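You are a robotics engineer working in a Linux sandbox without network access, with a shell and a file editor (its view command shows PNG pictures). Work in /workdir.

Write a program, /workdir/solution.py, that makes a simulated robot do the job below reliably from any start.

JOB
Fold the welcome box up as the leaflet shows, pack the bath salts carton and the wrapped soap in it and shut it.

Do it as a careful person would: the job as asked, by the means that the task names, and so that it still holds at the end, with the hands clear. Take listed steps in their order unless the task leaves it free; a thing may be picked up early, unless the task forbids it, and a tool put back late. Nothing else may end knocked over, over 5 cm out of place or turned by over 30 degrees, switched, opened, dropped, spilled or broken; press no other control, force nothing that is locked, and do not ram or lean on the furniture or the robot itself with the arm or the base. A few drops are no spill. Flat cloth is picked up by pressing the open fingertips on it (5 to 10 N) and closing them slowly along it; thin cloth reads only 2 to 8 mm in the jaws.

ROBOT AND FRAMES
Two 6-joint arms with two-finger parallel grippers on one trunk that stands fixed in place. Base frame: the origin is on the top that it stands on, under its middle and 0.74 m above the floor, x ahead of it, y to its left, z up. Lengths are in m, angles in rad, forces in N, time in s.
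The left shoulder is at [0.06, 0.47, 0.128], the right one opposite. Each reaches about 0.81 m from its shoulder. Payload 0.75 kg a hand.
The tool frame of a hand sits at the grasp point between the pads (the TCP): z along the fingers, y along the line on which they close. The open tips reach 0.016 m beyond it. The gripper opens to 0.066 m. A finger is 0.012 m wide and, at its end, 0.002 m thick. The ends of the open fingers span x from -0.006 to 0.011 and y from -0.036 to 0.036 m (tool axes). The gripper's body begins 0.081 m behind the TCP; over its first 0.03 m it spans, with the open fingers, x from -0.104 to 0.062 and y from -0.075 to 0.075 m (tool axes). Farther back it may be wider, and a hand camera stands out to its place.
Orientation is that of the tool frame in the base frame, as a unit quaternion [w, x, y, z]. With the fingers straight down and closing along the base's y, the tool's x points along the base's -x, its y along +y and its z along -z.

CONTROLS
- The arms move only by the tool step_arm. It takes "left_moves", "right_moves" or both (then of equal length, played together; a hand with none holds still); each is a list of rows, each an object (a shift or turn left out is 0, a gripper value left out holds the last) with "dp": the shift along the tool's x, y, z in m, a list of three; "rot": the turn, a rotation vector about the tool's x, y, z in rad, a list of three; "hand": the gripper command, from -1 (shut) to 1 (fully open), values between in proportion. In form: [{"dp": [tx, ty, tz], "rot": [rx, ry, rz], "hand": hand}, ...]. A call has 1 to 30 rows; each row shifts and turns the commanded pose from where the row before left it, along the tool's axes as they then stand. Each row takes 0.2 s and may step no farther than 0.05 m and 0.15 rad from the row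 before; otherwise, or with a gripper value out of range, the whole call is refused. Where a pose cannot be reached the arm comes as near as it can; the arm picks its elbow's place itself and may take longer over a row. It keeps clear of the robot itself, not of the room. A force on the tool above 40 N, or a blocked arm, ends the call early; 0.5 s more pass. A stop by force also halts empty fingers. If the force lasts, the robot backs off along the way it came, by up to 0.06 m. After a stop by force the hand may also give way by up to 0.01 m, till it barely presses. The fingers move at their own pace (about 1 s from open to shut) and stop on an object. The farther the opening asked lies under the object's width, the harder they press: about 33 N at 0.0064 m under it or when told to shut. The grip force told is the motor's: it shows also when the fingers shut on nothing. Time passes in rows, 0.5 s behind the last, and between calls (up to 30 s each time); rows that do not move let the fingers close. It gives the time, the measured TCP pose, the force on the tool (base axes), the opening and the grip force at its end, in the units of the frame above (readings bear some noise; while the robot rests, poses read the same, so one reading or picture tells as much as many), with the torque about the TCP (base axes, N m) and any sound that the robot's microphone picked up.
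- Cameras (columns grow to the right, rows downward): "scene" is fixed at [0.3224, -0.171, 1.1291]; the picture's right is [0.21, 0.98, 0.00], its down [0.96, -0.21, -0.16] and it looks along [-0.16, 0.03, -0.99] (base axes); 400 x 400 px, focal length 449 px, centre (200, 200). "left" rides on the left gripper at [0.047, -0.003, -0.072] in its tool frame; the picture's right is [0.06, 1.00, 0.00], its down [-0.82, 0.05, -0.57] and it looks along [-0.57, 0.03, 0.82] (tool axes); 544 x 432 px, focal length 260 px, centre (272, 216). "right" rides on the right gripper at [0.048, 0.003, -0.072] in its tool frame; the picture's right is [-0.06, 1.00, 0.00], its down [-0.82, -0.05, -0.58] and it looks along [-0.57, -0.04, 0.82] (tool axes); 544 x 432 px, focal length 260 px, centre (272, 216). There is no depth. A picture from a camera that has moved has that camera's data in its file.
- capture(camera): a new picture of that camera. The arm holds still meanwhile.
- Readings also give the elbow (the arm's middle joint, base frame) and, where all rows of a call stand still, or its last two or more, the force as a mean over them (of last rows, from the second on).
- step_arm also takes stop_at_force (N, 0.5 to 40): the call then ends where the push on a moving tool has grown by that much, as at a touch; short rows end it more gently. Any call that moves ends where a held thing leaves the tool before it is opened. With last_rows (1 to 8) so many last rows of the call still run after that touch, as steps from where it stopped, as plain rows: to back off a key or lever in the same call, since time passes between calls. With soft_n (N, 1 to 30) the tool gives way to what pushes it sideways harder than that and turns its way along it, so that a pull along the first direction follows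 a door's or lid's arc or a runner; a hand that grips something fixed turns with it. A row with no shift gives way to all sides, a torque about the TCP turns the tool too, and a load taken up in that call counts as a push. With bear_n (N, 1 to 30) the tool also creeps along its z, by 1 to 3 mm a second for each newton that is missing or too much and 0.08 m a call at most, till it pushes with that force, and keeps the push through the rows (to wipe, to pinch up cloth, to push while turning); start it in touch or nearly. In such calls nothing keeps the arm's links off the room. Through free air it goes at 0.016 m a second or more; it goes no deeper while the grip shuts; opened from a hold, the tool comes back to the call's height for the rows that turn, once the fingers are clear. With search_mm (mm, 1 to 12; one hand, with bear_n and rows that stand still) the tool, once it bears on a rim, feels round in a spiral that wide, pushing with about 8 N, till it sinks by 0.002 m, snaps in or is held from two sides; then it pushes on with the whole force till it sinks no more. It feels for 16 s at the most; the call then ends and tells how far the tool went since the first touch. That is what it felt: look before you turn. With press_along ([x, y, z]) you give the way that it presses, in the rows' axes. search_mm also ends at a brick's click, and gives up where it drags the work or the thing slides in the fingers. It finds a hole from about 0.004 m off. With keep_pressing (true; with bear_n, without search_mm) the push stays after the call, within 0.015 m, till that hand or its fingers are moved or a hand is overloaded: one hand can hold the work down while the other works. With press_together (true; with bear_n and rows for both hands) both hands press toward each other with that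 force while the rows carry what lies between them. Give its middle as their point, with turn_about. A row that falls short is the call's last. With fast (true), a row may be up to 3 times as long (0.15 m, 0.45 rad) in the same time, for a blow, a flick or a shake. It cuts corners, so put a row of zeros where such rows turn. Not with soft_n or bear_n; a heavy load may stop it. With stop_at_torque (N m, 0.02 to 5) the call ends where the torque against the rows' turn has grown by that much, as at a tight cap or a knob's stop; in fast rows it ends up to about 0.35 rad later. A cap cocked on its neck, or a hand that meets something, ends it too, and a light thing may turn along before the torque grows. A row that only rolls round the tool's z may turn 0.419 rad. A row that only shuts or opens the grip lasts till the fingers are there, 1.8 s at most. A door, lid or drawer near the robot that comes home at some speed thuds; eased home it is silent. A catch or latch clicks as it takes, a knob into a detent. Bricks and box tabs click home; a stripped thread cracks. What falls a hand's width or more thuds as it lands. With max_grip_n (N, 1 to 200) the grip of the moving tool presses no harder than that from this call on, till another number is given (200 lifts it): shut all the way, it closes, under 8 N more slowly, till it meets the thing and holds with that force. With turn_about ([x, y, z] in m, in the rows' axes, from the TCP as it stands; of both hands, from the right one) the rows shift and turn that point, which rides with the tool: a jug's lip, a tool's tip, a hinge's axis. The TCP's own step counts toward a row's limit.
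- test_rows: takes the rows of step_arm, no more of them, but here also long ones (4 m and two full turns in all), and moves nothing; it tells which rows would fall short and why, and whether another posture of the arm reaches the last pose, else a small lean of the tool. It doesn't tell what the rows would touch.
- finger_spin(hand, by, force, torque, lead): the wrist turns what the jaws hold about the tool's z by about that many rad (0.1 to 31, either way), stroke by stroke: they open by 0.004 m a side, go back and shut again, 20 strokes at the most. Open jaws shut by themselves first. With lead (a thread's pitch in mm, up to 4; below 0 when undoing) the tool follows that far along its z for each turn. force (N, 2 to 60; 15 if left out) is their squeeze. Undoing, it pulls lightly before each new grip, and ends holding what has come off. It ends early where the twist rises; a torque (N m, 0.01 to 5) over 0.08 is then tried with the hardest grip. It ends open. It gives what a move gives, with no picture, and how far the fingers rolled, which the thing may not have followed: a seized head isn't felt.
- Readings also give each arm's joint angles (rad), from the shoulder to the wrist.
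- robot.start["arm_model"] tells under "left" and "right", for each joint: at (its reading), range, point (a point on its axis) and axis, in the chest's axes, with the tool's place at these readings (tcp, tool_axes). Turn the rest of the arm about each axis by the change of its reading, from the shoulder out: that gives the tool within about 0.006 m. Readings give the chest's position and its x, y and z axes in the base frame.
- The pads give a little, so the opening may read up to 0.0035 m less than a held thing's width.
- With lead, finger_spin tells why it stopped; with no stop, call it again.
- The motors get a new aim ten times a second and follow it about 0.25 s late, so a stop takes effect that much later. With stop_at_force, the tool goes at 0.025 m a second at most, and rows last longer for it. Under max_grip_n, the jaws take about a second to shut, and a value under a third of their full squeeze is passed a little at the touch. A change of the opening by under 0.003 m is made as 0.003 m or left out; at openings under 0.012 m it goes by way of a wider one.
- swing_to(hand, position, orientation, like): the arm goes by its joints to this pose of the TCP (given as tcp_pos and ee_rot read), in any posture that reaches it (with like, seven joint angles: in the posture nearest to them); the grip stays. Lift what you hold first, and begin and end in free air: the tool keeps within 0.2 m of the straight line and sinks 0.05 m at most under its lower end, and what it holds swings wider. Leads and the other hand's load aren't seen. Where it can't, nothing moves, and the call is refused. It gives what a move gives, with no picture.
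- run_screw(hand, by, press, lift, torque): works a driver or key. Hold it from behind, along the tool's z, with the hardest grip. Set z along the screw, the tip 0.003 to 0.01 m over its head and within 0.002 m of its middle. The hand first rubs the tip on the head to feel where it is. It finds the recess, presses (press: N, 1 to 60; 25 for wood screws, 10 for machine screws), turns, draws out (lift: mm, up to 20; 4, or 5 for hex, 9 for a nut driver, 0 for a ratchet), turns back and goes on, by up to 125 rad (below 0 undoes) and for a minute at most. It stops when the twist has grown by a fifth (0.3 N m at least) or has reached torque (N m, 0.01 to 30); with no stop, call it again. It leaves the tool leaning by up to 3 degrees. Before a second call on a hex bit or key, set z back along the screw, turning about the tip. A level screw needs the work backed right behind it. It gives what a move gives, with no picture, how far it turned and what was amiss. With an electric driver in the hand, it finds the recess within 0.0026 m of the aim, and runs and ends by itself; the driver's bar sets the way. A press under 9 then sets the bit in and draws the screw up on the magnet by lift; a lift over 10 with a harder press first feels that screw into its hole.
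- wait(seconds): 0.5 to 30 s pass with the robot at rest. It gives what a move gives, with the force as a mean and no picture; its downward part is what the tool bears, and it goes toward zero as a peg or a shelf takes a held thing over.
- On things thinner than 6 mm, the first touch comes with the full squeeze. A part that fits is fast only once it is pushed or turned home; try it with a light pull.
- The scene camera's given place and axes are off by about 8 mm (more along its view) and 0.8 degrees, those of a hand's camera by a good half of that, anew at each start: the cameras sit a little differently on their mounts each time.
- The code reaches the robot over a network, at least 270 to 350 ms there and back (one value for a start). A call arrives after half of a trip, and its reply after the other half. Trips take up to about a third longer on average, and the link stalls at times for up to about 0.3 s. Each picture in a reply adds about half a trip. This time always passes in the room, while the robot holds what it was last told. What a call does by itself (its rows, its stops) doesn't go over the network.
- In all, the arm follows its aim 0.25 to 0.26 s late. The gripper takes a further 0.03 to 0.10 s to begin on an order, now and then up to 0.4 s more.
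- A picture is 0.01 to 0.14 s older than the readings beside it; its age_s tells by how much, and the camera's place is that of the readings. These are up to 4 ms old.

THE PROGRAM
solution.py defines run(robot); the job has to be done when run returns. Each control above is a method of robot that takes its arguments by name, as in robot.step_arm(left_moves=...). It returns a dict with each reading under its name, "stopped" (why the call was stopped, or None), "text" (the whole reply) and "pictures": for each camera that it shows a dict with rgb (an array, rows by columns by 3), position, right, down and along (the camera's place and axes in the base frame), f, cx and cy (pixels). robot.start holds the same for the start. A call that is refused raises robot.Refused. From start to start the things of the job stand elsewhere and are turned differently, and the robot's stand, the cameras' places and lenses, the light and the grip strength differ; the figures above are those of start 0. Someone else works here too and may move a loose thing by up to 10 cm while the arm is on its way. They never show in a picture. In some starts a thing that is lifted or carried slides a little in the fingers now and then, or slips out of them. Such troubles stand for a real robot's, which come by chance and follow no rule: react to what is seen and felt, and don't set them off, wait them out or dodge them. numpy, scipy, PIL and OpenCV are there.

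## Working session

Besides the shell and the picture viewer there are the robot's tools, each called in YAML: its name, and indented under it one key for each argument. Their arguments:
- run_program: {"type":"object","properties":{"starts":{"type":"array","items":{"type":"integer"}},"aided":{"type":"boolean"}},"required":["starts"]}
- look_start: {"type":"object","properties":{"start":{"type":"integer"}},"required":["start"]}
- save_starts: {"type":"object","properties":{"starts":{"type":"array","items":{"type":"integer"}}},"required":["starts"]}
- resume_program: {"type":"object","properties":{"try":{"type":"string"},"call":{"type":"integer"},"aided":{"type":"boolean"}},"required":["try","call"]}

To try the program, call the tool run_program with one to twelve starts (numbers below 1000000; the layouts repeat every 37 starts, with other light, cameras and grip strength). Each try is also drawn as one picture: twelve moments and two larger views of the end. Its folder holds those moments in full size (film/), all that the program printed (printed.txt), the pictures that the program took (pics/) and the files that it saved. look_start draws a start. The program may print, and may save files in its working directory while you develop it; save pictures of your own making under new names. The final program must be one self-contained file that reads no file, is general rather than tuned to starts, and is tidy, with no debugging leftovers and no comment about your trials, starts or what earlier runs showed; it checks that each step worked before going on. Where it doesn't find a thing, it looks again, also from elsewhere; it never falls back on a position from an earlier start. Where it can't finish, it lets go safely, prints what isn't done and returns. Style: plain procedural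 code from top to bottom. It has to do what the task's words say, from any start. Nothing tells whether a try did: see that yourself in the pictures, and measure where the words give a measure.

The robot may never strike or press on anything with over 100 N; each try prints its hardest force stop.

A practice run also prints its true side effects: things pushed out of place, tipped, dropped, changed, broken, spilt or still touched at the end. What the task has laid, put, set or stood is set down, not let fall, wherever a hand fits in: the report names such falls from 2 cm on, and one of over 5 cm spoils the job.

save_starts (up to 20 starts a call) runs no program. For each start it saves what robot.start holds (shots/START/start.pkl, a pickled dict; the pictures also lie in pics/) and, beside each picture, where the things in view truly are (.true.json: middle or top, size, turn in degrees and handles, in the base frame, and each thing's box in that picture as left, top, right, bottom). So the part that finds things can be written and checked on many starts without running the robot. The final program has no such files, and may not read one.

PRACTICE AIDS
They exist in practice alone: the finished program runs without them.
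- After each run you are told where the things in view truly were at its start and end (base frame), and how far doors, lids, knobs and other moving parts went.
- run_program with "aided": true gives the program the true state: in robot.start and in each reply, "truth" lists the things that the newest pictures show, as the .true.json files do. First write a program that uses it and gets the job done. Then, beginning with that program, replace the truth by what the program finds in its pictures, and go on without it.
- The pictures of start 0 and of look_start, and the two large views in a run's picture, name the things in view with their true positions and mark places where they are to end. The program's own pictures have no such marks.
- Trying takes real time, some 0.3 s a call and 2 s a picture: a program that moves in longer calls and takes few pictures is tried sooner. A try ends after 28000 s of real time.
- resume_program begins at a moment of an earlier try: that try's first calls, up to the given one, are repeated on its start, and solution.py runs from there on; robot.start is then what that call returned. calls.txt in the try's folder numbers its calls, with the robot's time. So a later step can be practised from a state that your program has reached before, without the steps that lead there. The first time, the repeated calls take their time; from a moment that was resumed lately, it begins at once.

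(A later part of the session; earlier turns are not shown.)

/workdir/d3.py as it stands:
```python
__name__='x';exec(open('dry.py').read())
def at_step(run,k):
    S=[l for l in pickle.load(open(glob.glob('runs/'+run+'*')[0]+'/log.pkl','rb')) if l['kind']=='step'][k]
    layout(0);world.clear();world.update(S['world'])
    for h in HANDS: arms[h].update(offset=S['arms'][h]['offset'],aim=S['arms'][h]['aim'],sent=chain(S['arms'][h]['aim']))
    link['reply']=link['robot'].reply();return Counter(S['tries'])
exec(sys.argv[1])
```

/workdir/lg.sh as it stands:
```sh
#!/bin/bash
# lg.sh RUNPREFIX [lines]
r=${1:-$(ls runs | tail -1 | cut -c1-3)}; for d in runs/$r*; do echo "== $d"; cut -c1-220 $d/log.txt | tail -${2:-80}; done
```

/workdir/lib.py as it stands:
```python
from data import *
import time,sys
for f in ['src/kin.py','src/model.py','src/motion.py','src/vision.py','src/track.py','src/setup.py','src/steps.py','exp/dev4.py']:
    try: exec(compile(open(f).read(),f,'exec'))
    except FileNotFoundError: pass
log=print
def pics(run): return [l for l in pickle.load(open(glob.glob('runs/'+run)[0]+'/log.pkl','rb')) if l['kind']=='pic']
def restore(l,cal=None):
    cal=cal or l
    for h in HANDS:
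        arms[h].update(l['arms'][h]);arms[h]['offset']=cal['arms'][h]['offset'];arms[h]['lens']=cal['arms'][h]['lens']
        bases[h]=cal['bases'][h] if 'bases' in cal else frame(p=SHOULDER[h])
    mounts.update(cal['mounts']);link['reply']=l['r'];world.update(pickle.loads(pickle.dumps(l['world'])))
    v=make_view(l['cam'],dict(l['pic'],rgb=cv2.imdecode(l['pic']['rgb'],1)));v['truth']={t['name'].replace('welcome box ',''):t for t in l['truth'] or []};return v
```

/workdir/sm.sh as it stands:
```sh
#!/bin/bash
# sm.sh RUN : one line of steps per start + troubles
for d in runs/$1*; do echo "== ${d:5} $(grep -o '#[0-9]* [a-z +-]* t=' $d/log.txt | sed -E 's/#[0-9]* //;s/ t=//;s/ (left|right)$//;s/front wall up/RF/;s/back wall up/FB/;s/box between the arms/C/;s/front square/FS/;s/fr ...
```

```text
truly, at the start (base frame, m): welcome box middle [0.038, -0.194, 0.001], turned -115.0 degrees; bath salts carton middle [0.212, 0.24, 0.009], turned -174.0 degrees; welcome box inside top [0.042, -0.196, 0.002], turned -115.0 degrees; wrapped soap middle [0.324, 0.088, 0.009], turned 144.0 degrees; welcome box left inner wall middle [0.113, -0.035, 0.001], turned to 0.0 degrees (shut 90.0, open 0.0); welcome box left lid wing middle [0.234, -0.177, 0.001], turned to 0.0 degrees (shut 90.0, open 0.0); welcome box left back ear middle [0.159, -0.132, 0.001], turned to 0.0 degrees (shut 90.0, open 0.0); welcome box left wall top middle [0.1, -0.063, 0.001], turned to 0.0 degrees (shut 90.0, open 0.0); welcome box left outer wall middle [0.087, -0.091, 0.001], turned to -0.0 degrees (shut 90.0, open 0.0); leaflet middle [0.499, -0.213, 0.133], turned -85.0 degrees; welcome box tuck flap middle [0.263, -0.3, 0.001], turned to -0.0 degrees (shut 90.0, open 0.0); guest shampoo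 miniature middle [0.44, 0.25, 0.028], turned 171.0 degrees; welcome box lid middle [0.19, -0.266, 0.001], turned to -0.0 degrees (shut 90.0, open 0.0); welcome box left front ear middle [0.009, -0.061, 0.001], turned to -0.0 degrees (shut 90.0, open 0.0); welcome box back wall middle [0.115, -0.23, 0.001], turned to -0.0 degrees (shut 90.0, open 0.0); welcome box right lid wing middle [0.15, -0.356, 0.001], turned to 0.0 degrees (shut 90.0, open 0.0)
truly, at the end (base frame, m): welcome box middle [0.19, -0.005, 0.001], turned -95.0 degrees; bath salts carton middle [0.244, 0.301, 0.009], turned -174.0 degrees; welcome box inside top [0.194, -0.005, 0.002], turned -95.0 degrees; wrapped soap middle [0.358, 0.357, 0.009], turned 146.0 degrees; welcome box right lid wing middle [0.269, -0.111, 0.11], turned to 0.4 degrees (shut 90.0, open 0.0); welcome box right front ear middle [0.15, -0.089, 0.029], turned to 81.0 degrees (shut 90.0, open 0.0); welcome box left lid wing middle [0.287, 0.085, 0.11], turned to -1.2 degrees (shut 90.0, open 0.0); welcome box left front ear middle [0.165, 0.084, 0.029], turned to 81.9 degrees (shut 90.0, open 0.0); welcome box right back ear middle [0.221, -0.094, 0.033], turned to 83.7 degrees (shut 90.0, open 0.0); welcome box right inner wall middle [0.174, -0.18, 0.006], turned to 0.8 degrees (shut 90.0, open 0.0); welcome box right wall top middle [0.177, -0.15, 0.004], turned to 1.0 degrees (shut 90.0, open 0.0); welcome box left back ear middle [0.236, 0.077, 0.033], turned to 85.2 degrees (shut 90.0, open 0.0); welcome box left wall top middle [0.203, 0.14, 0.001], turned to 0.3 degrees (shut 90.0, open 0.0); welcome box left inner wall middle [0.206, 0.17, 0.001], turned to 0.0 degrees (shut 90.0, open 0.0); welcome box right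 outer wall middle [0.18, -0.119, 0.002], turned to 2.8 degrees (shut 90.0, open 0.0); welcome box tuck flap middle [0.303, -0.015, 0.184], turned to -0.0 degrees (shut 90.0, open 0.0)
truly, parts that move: welcome box left inner wall turns from 90 (shut) to 0 (open) degrees: 0 at the start, -0.1 to 0.1 on the way, 0 at the end; welcome box left lid wing turns from 90 (shut) to 0 (open) degrees: 0 at the start, -1.4 to 0.6 on the way, -1.2 at the end; welcome box left back ear turns from 90 (shut) to 0 (open) degrees: 0 at the start, -0.1 to 149 on the way, 85.2 at the end; welcome box left wall top turns from 90 (shut) to 0 (open) degrees: 0 at the start, -0.2 to 0.5 on the way, 0.3 at the end; welcome box left outer wall turns from 90 (shut) to 0 (open) degrees: -0 at the start, -0 to 0.8 on the way, 0.2 at the end; welcome box tuck flap turns from 90 (shut) to 0 (open) degrees: -0 at the start, -0 to -0 on the way, -0 at the end; welcome box lid turns from 90 (shut) to 0 (open) degrees: -0 at the start, -18.4 to 6 on the way, -4.8 at the end; welcome box left front ear turns from 90 (shut) to 0 (open) degrees: -0 at the start, -35.2 to 145.3 on the way, 81.9 at the end
side wall-: no room for the left hand
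side wall-: no room for the left hand
side wall-: no room for the left hand

start 230: the program ran to its end; ended at 1494 s after 859 calls; force stops 0; side effects: none; picture: runs/082_start230/film.png
truly, at the start (base frame, m): welcome box middle [0.133, -0.23, 0.001], turned -61.0 degrees; bath salts carton middle [0.155, 0.139, 0.009], turned -76.0 degrees; welcome box inside top [0.137, -0.228, 0.002], turned -61.0 degrees; wrapped soap middle [0.292, 0.096, 0.009], turned -1.0 degrees; welcome box left lid wing middle [0.234, -0.062, 0.001], turned to 0.0 degrees (shut 90.0, open 0.0); welcome box tuck flap middle [0.351, -0.11, 0.001], turned to -0.0 degrees (shut 90.0, open 0.0); welcome box lid middle [0.28, -0.149, 0.001], turned to -0.0 degrees (shut 90.0, open 0.0); welcome box left back ear middle [0.154, -0.096, 0.001], turned to 0.0 degrees (shut 90.0, open 0.0); leaflet middle [0.518, -0.125, 0.133], turned -86.0 degrees; welcome box back wall middle [0.208, -0.189, 0.001], turned to -0.0 degrees (shut 90.0, open 0.0); welcome box right inner wall middle [0.218, -0.384, 0.001], turned to 0.0 degrees (shut 90.0, open 0.0); welcome box right wall top middle [0.204, -0.357, 0.001], turned to 0.0 degrees (shut 90.0, open 0.0); welcome box right lid wing middle [0.33, -0.235, 0.001], turned to 0.0 degrees (shut 90.0, open 0.0); welcome box right outer wall middle [0.189, -0.33, 0.001], turned to -0.0 degrees (shut 90.0, open 0.0); welcome box right back ear middle [0.258, -0.285, 0.001], turned to 0.0 degrees (shut 90.0, open 0.0); welcome box left outer wall middle [0.078, -0.13, 0.001], turned to -0.0 degrees (shut 90.0, open 0.0)
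truly, at the end (base frame, m): welcome box left wall top middle [0.187, 0.07, 0.058], turned to 86.4 degrees (shut 90.0, open 0.0); welcome box right wall top middle [0.174, -0.097, 0.058], turned to 88.1 degrees (shut 90.0, open 0.0); welcome box left lid wing middle [0.185, 0.061, 0.035], turned to 98.4 degrees (shut 90.0, open 0.0); welcome box right lid wing middle [0.173, -0.087, 0.035], turned to 98.8 degrees (shut 90.0, open 0.0); welcome box left outer wall middle [0.187, 0.072, 0.03], turned to 89.6 degrees (shut 90.0, open 0.0); welcome box left inner wall middle [0.187, 0.068, 0.03], turned to 93.3 degrees (shut 90.0, open 0.0); welcome box right outer wall middle [0.174, -0.099, 0.03], turned to 89.5 degrees (shut 90.0, open 0.0); welcome box right inner wall middle [0.174, -0.094, 0.03], turned to 91.4 degrees (shut 90.0, open 0.0); welcome box lid middle [0.18, -0.013, 0.056], turned to 90.9 degrees (shut 90.0, open 0.0); welcome box front wall middle [0.124, -0.009, 0.029], turned to 89.2 degrees (shut 90.0, open 0.0); welcome box tuck flap middle [0.126, -0.009, 0.028], turned to 88.7 degrees (shut 90.0, open 0.0); welcome box back wall middle [0.236, -0.018, 0.03], turned to 91.2 degrees (shut 90.0, open 0.0); guest shampoo miniature middle [0.44, 0.25, 0.028], turned 171.0 degrees
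truly, parts that move: welcome box left lid wing turns from 90 (shut) to 0 (open) degrees: 0 at the start, -0.5 to 170.1 on the way, 98.4 at the end; welcome box tuck flap turns from 90 (shut) to 0 (open) degrees: -0 at the start, -3 to 122.1 on the way, 88.7 at the end; welcome box lid turns from 90 (shut) to 0 (open) degrees: -0 at the start, -25.9 to 90.9 on the way, 90.9 at the end; welcome box left back ear turns from 90 (shut) to 0 (open) degrees: 0 at the start, 0 to 146.4 on the way, 89.5 at the end; welcome box back wall turns from 90 (shut) to 0 (open) degrees: -0 at the start, -0.2 to 141.3 on the way, 91.2 at the end; welcome box right inner wall turns from 90 (shut) to 0 (open) degrees: 0 at the start, -7 to 108.2 on the way, 91.4 at the end; welcome box right wall top turns from 90 (shut) to 0 (open) degrees: 0 at the start, -7.7 to 100.9 on the way, 88.1 at the end; welcome box right lid wing turns from 90 (shut) to 0 (open) degrees: 0 at the start, -0.4 to 172 on the way, 98.8 at the end
side wall-: no room for the left hand

start 243: the program ran to its end; ended at 1461 s after 833 calls; force stops 0; side effects: none; picture: runs/082_start243/film.png
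truly, at the start (base frame, m): welcome box middle [0.067, -0.164, 0.001], turned -119.0 degrees; bath salts carton middle [0.151, 0.249, 0.009], turned 121.0 degrees; welcome box inside top [0.071, -0.166, 0.002], turned -119.0 degrees; wrapped soap middle [0.328, 0.15, 0.009], turned -42.0 degrees; leaflet middle [0.528, -0.262, 0.133], turned -91.0 degrees; welcome box tuck flap middle [0.285, -0.284, 0.001], turned to -0.0 degrees (shut 90.0, open 0.0); welcome box left lid wing middle [0.264, -0.16, 0.001], turned to 0.0 degrees (shut 90.0, open 0.0); welcome box lid middle [0.214, -0.245, 0.001], turned to -0.0 degrees (shut 90.0, open 0.0); guest shampoo miniature middle [0.44, 0.25, 0.028], turned 171.0 degrees; welcome box left inner wall middle [0.152, -0.011, 0.001], turned to 0.0 degrees (shut 90.0, open 0.0); welcome box right lid wing middle [0.168, -0.333, 0.001], turned to 0.0 degrees (shut 90.0, open 0.0); welcome box left back ear middle [0.192, -0.11, 0.001], turned to 0.0 degrees (shut 90.0, open 0.0); welcome box back wall middle [0.141, -0.205, 0.001], turned to -0.0 degrees (shut 90.0, open 0.0); welcome box left wall top middle [0.137, -0.037, 0.001], turned to 0.0 degrees (shut 90.0, open 0.0); welcome box left outer wall middle [0.123, -0.064, 0.001], turned to -0.0 degrees (shut 90.0, open 0.0); welcome box right back ear middle [0.088, -0.299, 0.001], turned to 0.0 degrees (shut 90.0, open 0.0)
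truly, at the end (base frame, m): welcome box left wall top middle [0.189, 0.08, 0.058], turned to 88.7 degrees (shut 90.0, open 0.0); welcome box right wall top middle [0.177, -0.087, 0.058], turned to 88.0 degrees (shut 90.0, open 0.0); welcome box left lid wing middle [0.187, 0.07, 0.035], turned to 100.6 degrees (shut 90.0, open 0.0); welcome box left outer wall middle [0.189, 0.083, 0.03], turned to 89.6 degrees (shut 90.0, open 0.0); welcome box right lid wing middle [0.177, -0.077, 0.035], turned to 99.9 degrees (shut 90.0, open 0.0); welcome box left inner wall middle [0.189, 0.078, 0.03], turned to 91.2 degrees (shut 90.0, open 0.0); welcome box right outer wall middle [0.177, -0.089, 0.03], turned to 89.5 degrees (shut 90.0, open 0.0); welcome box right inner wall middle [0.177, -0.084, 0.03], turned to 91.4 degrees (shut 90.0, open 0.0); welcome box lid middle [0.183, -0.003, 0.056], turned to 90.8 degrees (shut 90.0, open 0.0); welcome box front wall middle [0.127, 0.001, 0.029], turned to 89.1 degrees (shut 90.0, open 0.0); welcome box back wall middle [0.238, -0.007, 0.03], turned to 91.3 degrees (shut 90.0, open 0.0); guest shampoo miniature middle [0.44, 0.25, 0.028], turned 171.0 degrees
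truly, parts that move: welcome box tuck flap turns from 90 (shut) to 0 (open) degrees: -0 at the start, -3.6 to 122 on the way, 88.8 at the end; welcome box left lid wing turns from 90 (shut) to 0 (open) degrees: 0 at the start, -5.3 to 172 on the way, 100.6 at the end; welcome box lid turns from 90 (shut) to 0 (open) degrees: -0 at the start, -27.5 to 90.8 on the way, 90.8 at the end; welcome box left inner wall turns from 90 (shut) to 0 (open) degrees: 0 at the start, -0.1 to 107.9 on the way, 91.2 at the end; welcome box right lid wing turns from 90 (shut) to 0 (open) degrees: 0 at the start, -0.8 to 171.7 on the way, 99.9 at the end; welcome box left back ear turns from 90 (shut) to 0 (open) degrees: 0 at the start, -0.5 to 146.8 on the way, 89.5 at the end; welcome box back wall turns from 90 (shut) to 0 (open) degrees: -0 at the start, -0.5 to 140.9 on the way, 91.3 at the end; welcome box left wall top turns from 90 (shut) to 0 (open) degrees: 0 at the start, -0.1 to 103.7 on the way, 88.7 at the end
bath salts carton packed: the left hand missed the bath salts carton
wrapped soap packed: stopped in row 9 (left hand): the held thing left the tool; the commanded pose is now the measured one
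```

```bash
cd /workdir; ./sm.sh 082; grep -h -B2 "row1" runs/082*/log.txt | grep -E "row1|look" | cut -c1-110; ./lg.sh 082_start225 200 | tail -22 | cut -c1-170
```

```text
== 082_start225 RF RF RF RF FB FB C C front fe- be- fe+ be+ S- C S- C S- C  t=915
422   PRINT side wall-: no room for the left hand do_job fold_side approach 
471   PRINT side wall-: no room for the left hand do_job fold_side approach 
520   PRINT side wall-: no room for the left hand do_job fold_side approach 
== 082_start229 RF RF RF RF RF FB C front fe+ be+ fe- be- S+ S- pB fB pB pW w+ w- tuck q+ q- L end  t=1364
== 082_start230 RF RF RF RF FB FB C C front fe- be- fe+ be+ S- C S- S+ pB pW w- w+ tuck q- q+ L end  t=1492
431   PRINT side wall-: no room for the left hand do_job fold_side approach 
== 082_start235 RF RF RF RF RF FB C front fe+ be+ fe- be- S+ S- pB pW fW pW w+ w- tuck q+ q- L end  t=1345
== 082_start238 RF RF RF RF FB FB C front fe+ be+ fe- be- S+ S- pB pW w+ w- tuck q+ q- L end  t=1272
== 082_start239 RF RF RF RF RF FB C front fe+ be+ fe- be- S+ S- pB pW w+ w- tuck q+ q- L end  t=1344
== 082_start241 RF RF RF RF FB C front fe+ be+ fe- be- S+ S- pB pW w+ w- tuck q+ q- L end  t=1262
== 082_start243 RF RF RF RF FB FB C front fe- be- fe+ be+ S- S+ pB fB pB pW fW pW w- w+ tuck q- q+ L end  t=1458
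505   PRINT bath salts carton packed: the left hand missed the bath salts carton do_job pack put 
== 082_start252 RF RF RF RF RF FB FB C front fe- be- fe+ be+ S- S+ pB pW fW pW w- w+ tuck q- q+ L end  t=1429
517 REFUSED swing_to it found no way there; nothing moved
562   PRINT wrapped soap packed: the left hand missed the wrapped soap do_job pack put 
== 082_start255 RF RF RF RF RF FB FB C front fe- be- fe+ be+ S- C fe+ S- C C S- S+ pB pW w- w+ tuck q- q+ L end  t=1663
448   PRINT side wall-: no room for the left hand do_job fold_side approach 
534   PRINT side wall-: no room for the left hand do_job fold_side approach 
== 082_start256 RF RF FB FB C front fe+ be+ fe- be- S+ S- pB pW w+ w- tuck q+ q- L end  t=1213
== 082_start259 RF RF RF FB C front fe+ be+ fe- be- S+ S- pB fB pB pW w+ w- tuck q+ q- L end  t=1228
459   PRINT bath salts carton packed: the right hand missed the bath salts carton do_job pack put 
395   look 0.53 (262,-1,90) err(0,0,-0) B=88/87 L=-11/-10 fe-=88/84 be-=94/91
416     row1 o+=90 r+=95 i+=14 F=86 B=90 box(-1,-0,0)
502     row1 o-=90 r-=88 i-=21 F=90 B=84 box(-4,-2,-0)
393   look 0.52 (261,0,92) err(1,1,0) B=87/85 L=-9/-7 be-=89/90
414     row1 o+=90 r+=86 i+=23 F=86 B=90 box(-3,-1,-0)
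394   look 0.56 (259,3,90) err(-0,1,-0) B=89/87 L=-12/-11 be-=90/90
415     row1 o+=90 r+=94 i+=14 F=87 B=90 box(-1,-0,1)
404   look 0.52 (258,1,92) err(-1,1,0) B=86/85 L=-11/-9 fe-=90/85 be-=91/90
425     row1 o+=90 r+=89 i+=18 F=86 B=90 box(-0,1,2)
369   look 0.57 (260,2,90) err(-2,1,-0) B=89/88 L=-12/-10
390     row1 o+=90 r+=96 i+=12 F=86 B=90 box(1,-2,0)
388   look 0.54 (195,-3,-93) err(0,1,-0) B=88/87 L=-7/-6
411     row1 o-=90 r-=85 i-=23 F=87 B=90 box(-0,-5,1)
426   look 0.56 (182,4,-94) err(-0,0,-0) B=93/91 L=-14/-12
449     row1 o-=90 r-=97 i-=9 F=88 B=89 box(-1,-2,1)
604   look 0.54 (195,1,-93) err(1,1,-0) B=93/92 be+=88/88
627     row1 o-=90 r-=99 i-=9 F=86 B=89 box(-0,-3,1)
346   look 0.54 (258,3,91) err(-0,1,-1) B=87/86 L=-9/-7 be-=91/90
367     row1 o+=90 r+=89 i+=19 F=86 B=90 box(0,-1,1)
351   look 0.52 (261,4,92) err(0,1,0) B=88/85 L=-8/-5 fe-=87/84
372     row1 o+=90 r+=85 i+=25 F=86 B=90 box(-2,-1,-0)
338   look 0.50 (187,-6,-91) err(-1,-1,0) be-=86/86
338 #11 front ear+ right t=592 cpu=69 p77
370   look 0.51 (187,-5,-90) err(-1,-1,1) fe+=81/82
370 #12 back ear+ right t=646 cpu=73 p82
400   look 0.52 (186,-3,-90) err(-1,0,1) be+=83/84
400 #13 side wall- left t=698 cpu=77 p87
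420   look 0.54 (191,-2,-94) err(-1,0,0) B=87/85 L=-6/-4 be+=89/86
422   PRINT side wall-: no room for the left hand do_job fold_side approach 
431   look 0.52 (183,-9,-93) err(0,-0,1) B=78 be+=84/84 o-=0/-0 r-=31/0 i-=-28/-0
431 #14 box between the arms t=750 cpu=85 p95
449   look 0.52 (191,-0,-90) err(0,-0,0) r-=28/0 i-=-27/-0
449 #15 side wall- left t=781 cpu=89 p100
469   look 0.51 (196,3,-93) err(-1,-1,-0) B=87/86 L=-7/-6 be+=89/87
471   PRINT side wall-: no room for the left hand do_job fold_side approach 
480   look 0.51 (189,-4,-94) err(-1,-0,0) B=76 be+=83/84 o-=0 r-=30/0 i-=-30/0
480 #16 box between the arms t=833 cpu=98 p108
498   look 0.52 (193,-1,-90) err(-1,-0,1) r-=30/0 i-=-30/0
498 #17 side wall- left t=864 cpu=101 p113
518   look 0.51 (197,2,-93) err(-2,-0,1) B=86/86 be+=89/87
520   PRINT side wall-: no room for the left hand do_job fold_side approach 
529   look 0.51 (188,-5,-95) err(-1,-0,0) B=77 be+=82/84 o-=0 r-=32/0 i-=-31/0
529 #18 box between the arms t=915 cpu=110 p121
```

```bash
cd /workdir && ls -la runs/082_start225 | head -12; cat runs/082_start225/printed.txt | tail; tail -3 runs/082_start225/calls.txt; for d in runs/0[78]*; do grep -o "cpu=[0-9]*" $d/log.txt 2>/dev/null | tail -1 | sed "s|cpu=||; s|$| $d|"; done | sort -n | tail -8; grep "#" runs/082_start225/log.txt | head -9; tail -3 runs/079_start184/log.txt
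```

```text
total 1188
drwxr-xr-x   4 agent agent    4096 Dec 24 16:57 .
drwxr-xr-x 176 agent agent    4096 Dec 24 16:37 ..
-rw-r--r--   1 agent agent   10775 Jan  1  1970 calls.txt
drwxr-xr-x   2 agent agent    4096 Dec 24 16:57 film
-rw-r--r--   1 agent agent 1071266 Jan  1  1970 film.png
-rw-r--r--   1 agent agent    2370 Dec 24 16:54 log.txt
drwxr-xr-x   2 agent agent   12288 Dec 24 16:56 pics
-rw-r--r--   1 agent agent     114 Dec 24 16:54 printed.txt
-rw-r--r--   1 agent agent   95443 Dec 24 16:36 solution.py
side wall-: no room for the left hand
side wall-: no room for the left hand
side wall-: no room for the left hand
527 915.0 s capture
528 915.5 s capture
529 916.0 s capture
185 runs/079_start224
186 runs/079_start196
188 runs/079_start181
189 runs/079_start206
193 runs/079_start211
193 runs/079_start217
207 runs/079_start209
348 runs/071_start141
61 #0 front wall up t=88 cpu=17 p22
83 #1 front wall up t=141 cpu=30 p27
106 #2 front wall up t=186 cpu=38 p32
127 #3 front wall up t=215 cpu=40 p37
143 #4 back wall up t=246 cpu=43 p42
159 #5 back wall up t=276 cpu=48 p47
192 #6 box between the arms t=344 cpu=52 p52
214 #7 box between the arms t=384 cpu=55 p57
239 #8 front left t=428 cpu=59 p62
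621 #19 wing crease- left t=1052 cpu=70 p117
652   look 0.56 (191,-2,-90) err(0,-0,-0) L=-7/-8 w-=77/76 r-=90/85 i-=90/94
652 #20 wing crease+ right t=1104 cpu=72 p122
```

```bash
cd /workdir && free -m; cat /sys/fs/cgroup/memory.max /sys/fs/cgroup/memory.events /sys/fs/cgroup/memory.peak 2>/dev/null; dmesg 2>/dev/null | tail -5; df -h /workdir | tail -1; ls -la runs/082_start230/log.pkl; du -sh runs; /usr/bin/time -v python3 dry.py - 3 2>&1 | grep -E "Maximum res|^3"
```

```text
               total        used        free      shared  buff/cache   available
Mem:            3984         364        3287          13         582        3620
Swap:              0           0           0
/dev/vda        252G   17G   65G  21% /
-rw-r--r-- 1 agent agent 146957583 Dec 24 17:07 runs/082_start230/log.pkl
16G	runs
```

```bash
cd /workdir && python3 d3.py "
for run,n in (('082_start230',431),('082_start255',448),('082_start255',534)):
    L=pickle.load(open('runs/'+run+'/log.pkl','rb'))
    S=[l for l in L if l['kind']=='pic' and l['n']>n][0];M=[l for l in L if l['kind']=='move' and l['n']<=n][-1]
    layout(0);world.clear();world.update(S['world']);bases.update(S['bases'])
    for h in HANDS: arms[h].update(offset=S['arms'][h]['offset'],aim=M['aim'][h],gap=0)
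    print(run,flat_pose(world['box'])*[1e3,1e3,57.3],{k:round(v) for k,v in world['angles'].items() if v})
    hand='left';side=side_of(hand);rows=FROM_FLAT+INSIDE;options=[]
    for k, (tilt, roll) in enumerate(((0.2, 0), (-0.1, 1.2), (-0.2, 1.3))):
        way = [(side_pose(side, np.interp(lean, (18, 33), (0.2, tilt)), out, height, lean, gap) @ turn_about(TIP, side * EZ, np.interp(out, (117, 165), (0, roll))), gap / 1000) for out, height, lean, gap in rows]
        options.append((0.05 * k, [T for T, _ in way], way))
    why(hand,options,[state()],0.002)
"
```

```text
082_start230 [183.615 -16.487 -97.167] {'front': 87, 'back': 93, 'lid': -9, 'front ear+': 81, 'back ear+': 89, 'front ear-': 81, 'back ear-': 84}
    opt 1 room -0.00 things 24@2 card 7@8 [-1.4 -0.2  1.8 -1.5  0.6  1.7] [-0.5  0.4  2.6  0.2  1.   3.1]
    opt 2 room 0.00 things 23@2 card -2@8 [-1.4 -0.1  1.8 -1.3  0.7  1.7] [-0.5  0.4  2.5  0.2  1.   3. ]
082_start255 [197.488  -1.071 -95.616] {'front': 88, 'back': 93, 'lid': -11, 'front ear+': 80, 'back ear+': 87, 'front ear-': 82, 'back ear-': 84}
    opt 2 room -0.02 things 22@1 card 1@8 [-1.4 -0.1  1.8 -1.3  0.7  1.8] [-0.4  0.3  2.5  0.2  1.   3.1]
    opt 1 room -0.03 things 24@2 card 9@8 [-1.4 -0.2  1.8 -1.5  0.6  1.8] [-0.5  0.3  2.6  0.2  1.   3.1]
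082_start255 [201.87   -4.416 -99.902] {'front': 88, 'back': 93, 'lid': -14, 'front ear+': 87, 'back ear+': 90, 'front ear-': 82, 'back ear-': 84}
    opt 2 room -0.06 things 7@1 card 5@8 [-1.3  0.   1.8 -1.2  0.7  1.9] [-0.4  0.4  2.4  0.2  1.   3.1]
    opt 1 room -0.08 things 10@1 card 14@8 [-1.3 -0.1  1.8 -1.3  0.7  1.9] [-0.4  0.4  2.5  0.2  1.   3.1]
```

```bash
cd /workdir && ls && wc -l src/*.py && cat mk.sh fin.sh && df -h . && free -m
```

```text
cal1.pkl
cal1.py
cal2.pkl
cal2.py
cal3.py
cal4.py
cal5.py
cal6.py
d1.py
d2.py
d3.py
d4.py
data.py
dr.sh
dry.py
dump.py
e1.py
e2.py
e3.py
e4.py
e5.py
e6.py
ed.py
edges.pkl
exp
fin.sh
it.py
jq.py
kinfit.py
lg.sh
lib.py
mk.sh
mk0.sh
mos.py
mv.py
off.py
old
pics
pk.py
reach1.py
rect0.py
rect1.py
rs.py
rs2.py
runs
shots
show.py
sm.sh
solution.py
src
st1.py
st2.py
st3.py
st4.py
st5.py
st6.py
start0
sw.py
t1.py
t2.py
t3.py
t4.py
t5.py
t6.py
t_raise.py
tab.py
tab2.py
tb1.py
tc1.py
tc2.py
tc3.py
ti1.py
tl1.py
ts1.py
tt1.py
tt2.py
tt3.py
tt4.py
tv1.py
v
  127 src/kin.py
   12 src/main.py
   81 src/model.py
  371 src/motion.py
   93 src/setup.py
  892 src/steps.py
  108 src/track.py
  337 src/vision.py
 2021 total
#!/bin/bash
cat src/kin.py src/model.py src/motion.py src/vision.py src/track.py src/setup.py src/steps.py exp/dev4.py "$@" > solution.py
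#!/bin/bash
cat src/kin.py src/model.py src/motion.py src/vision.py src/track.py src/setup.py src/steps.py src/main.py > solution.py
Filesystem      Size  Used Avail Use% Mounted on
/dev/vda        252G   17G   65G  21% /
               total        used        free      shared  buff/cache   available
Mem:            3984         362        3240          13         630        3622
Swap:              0           0           0
```

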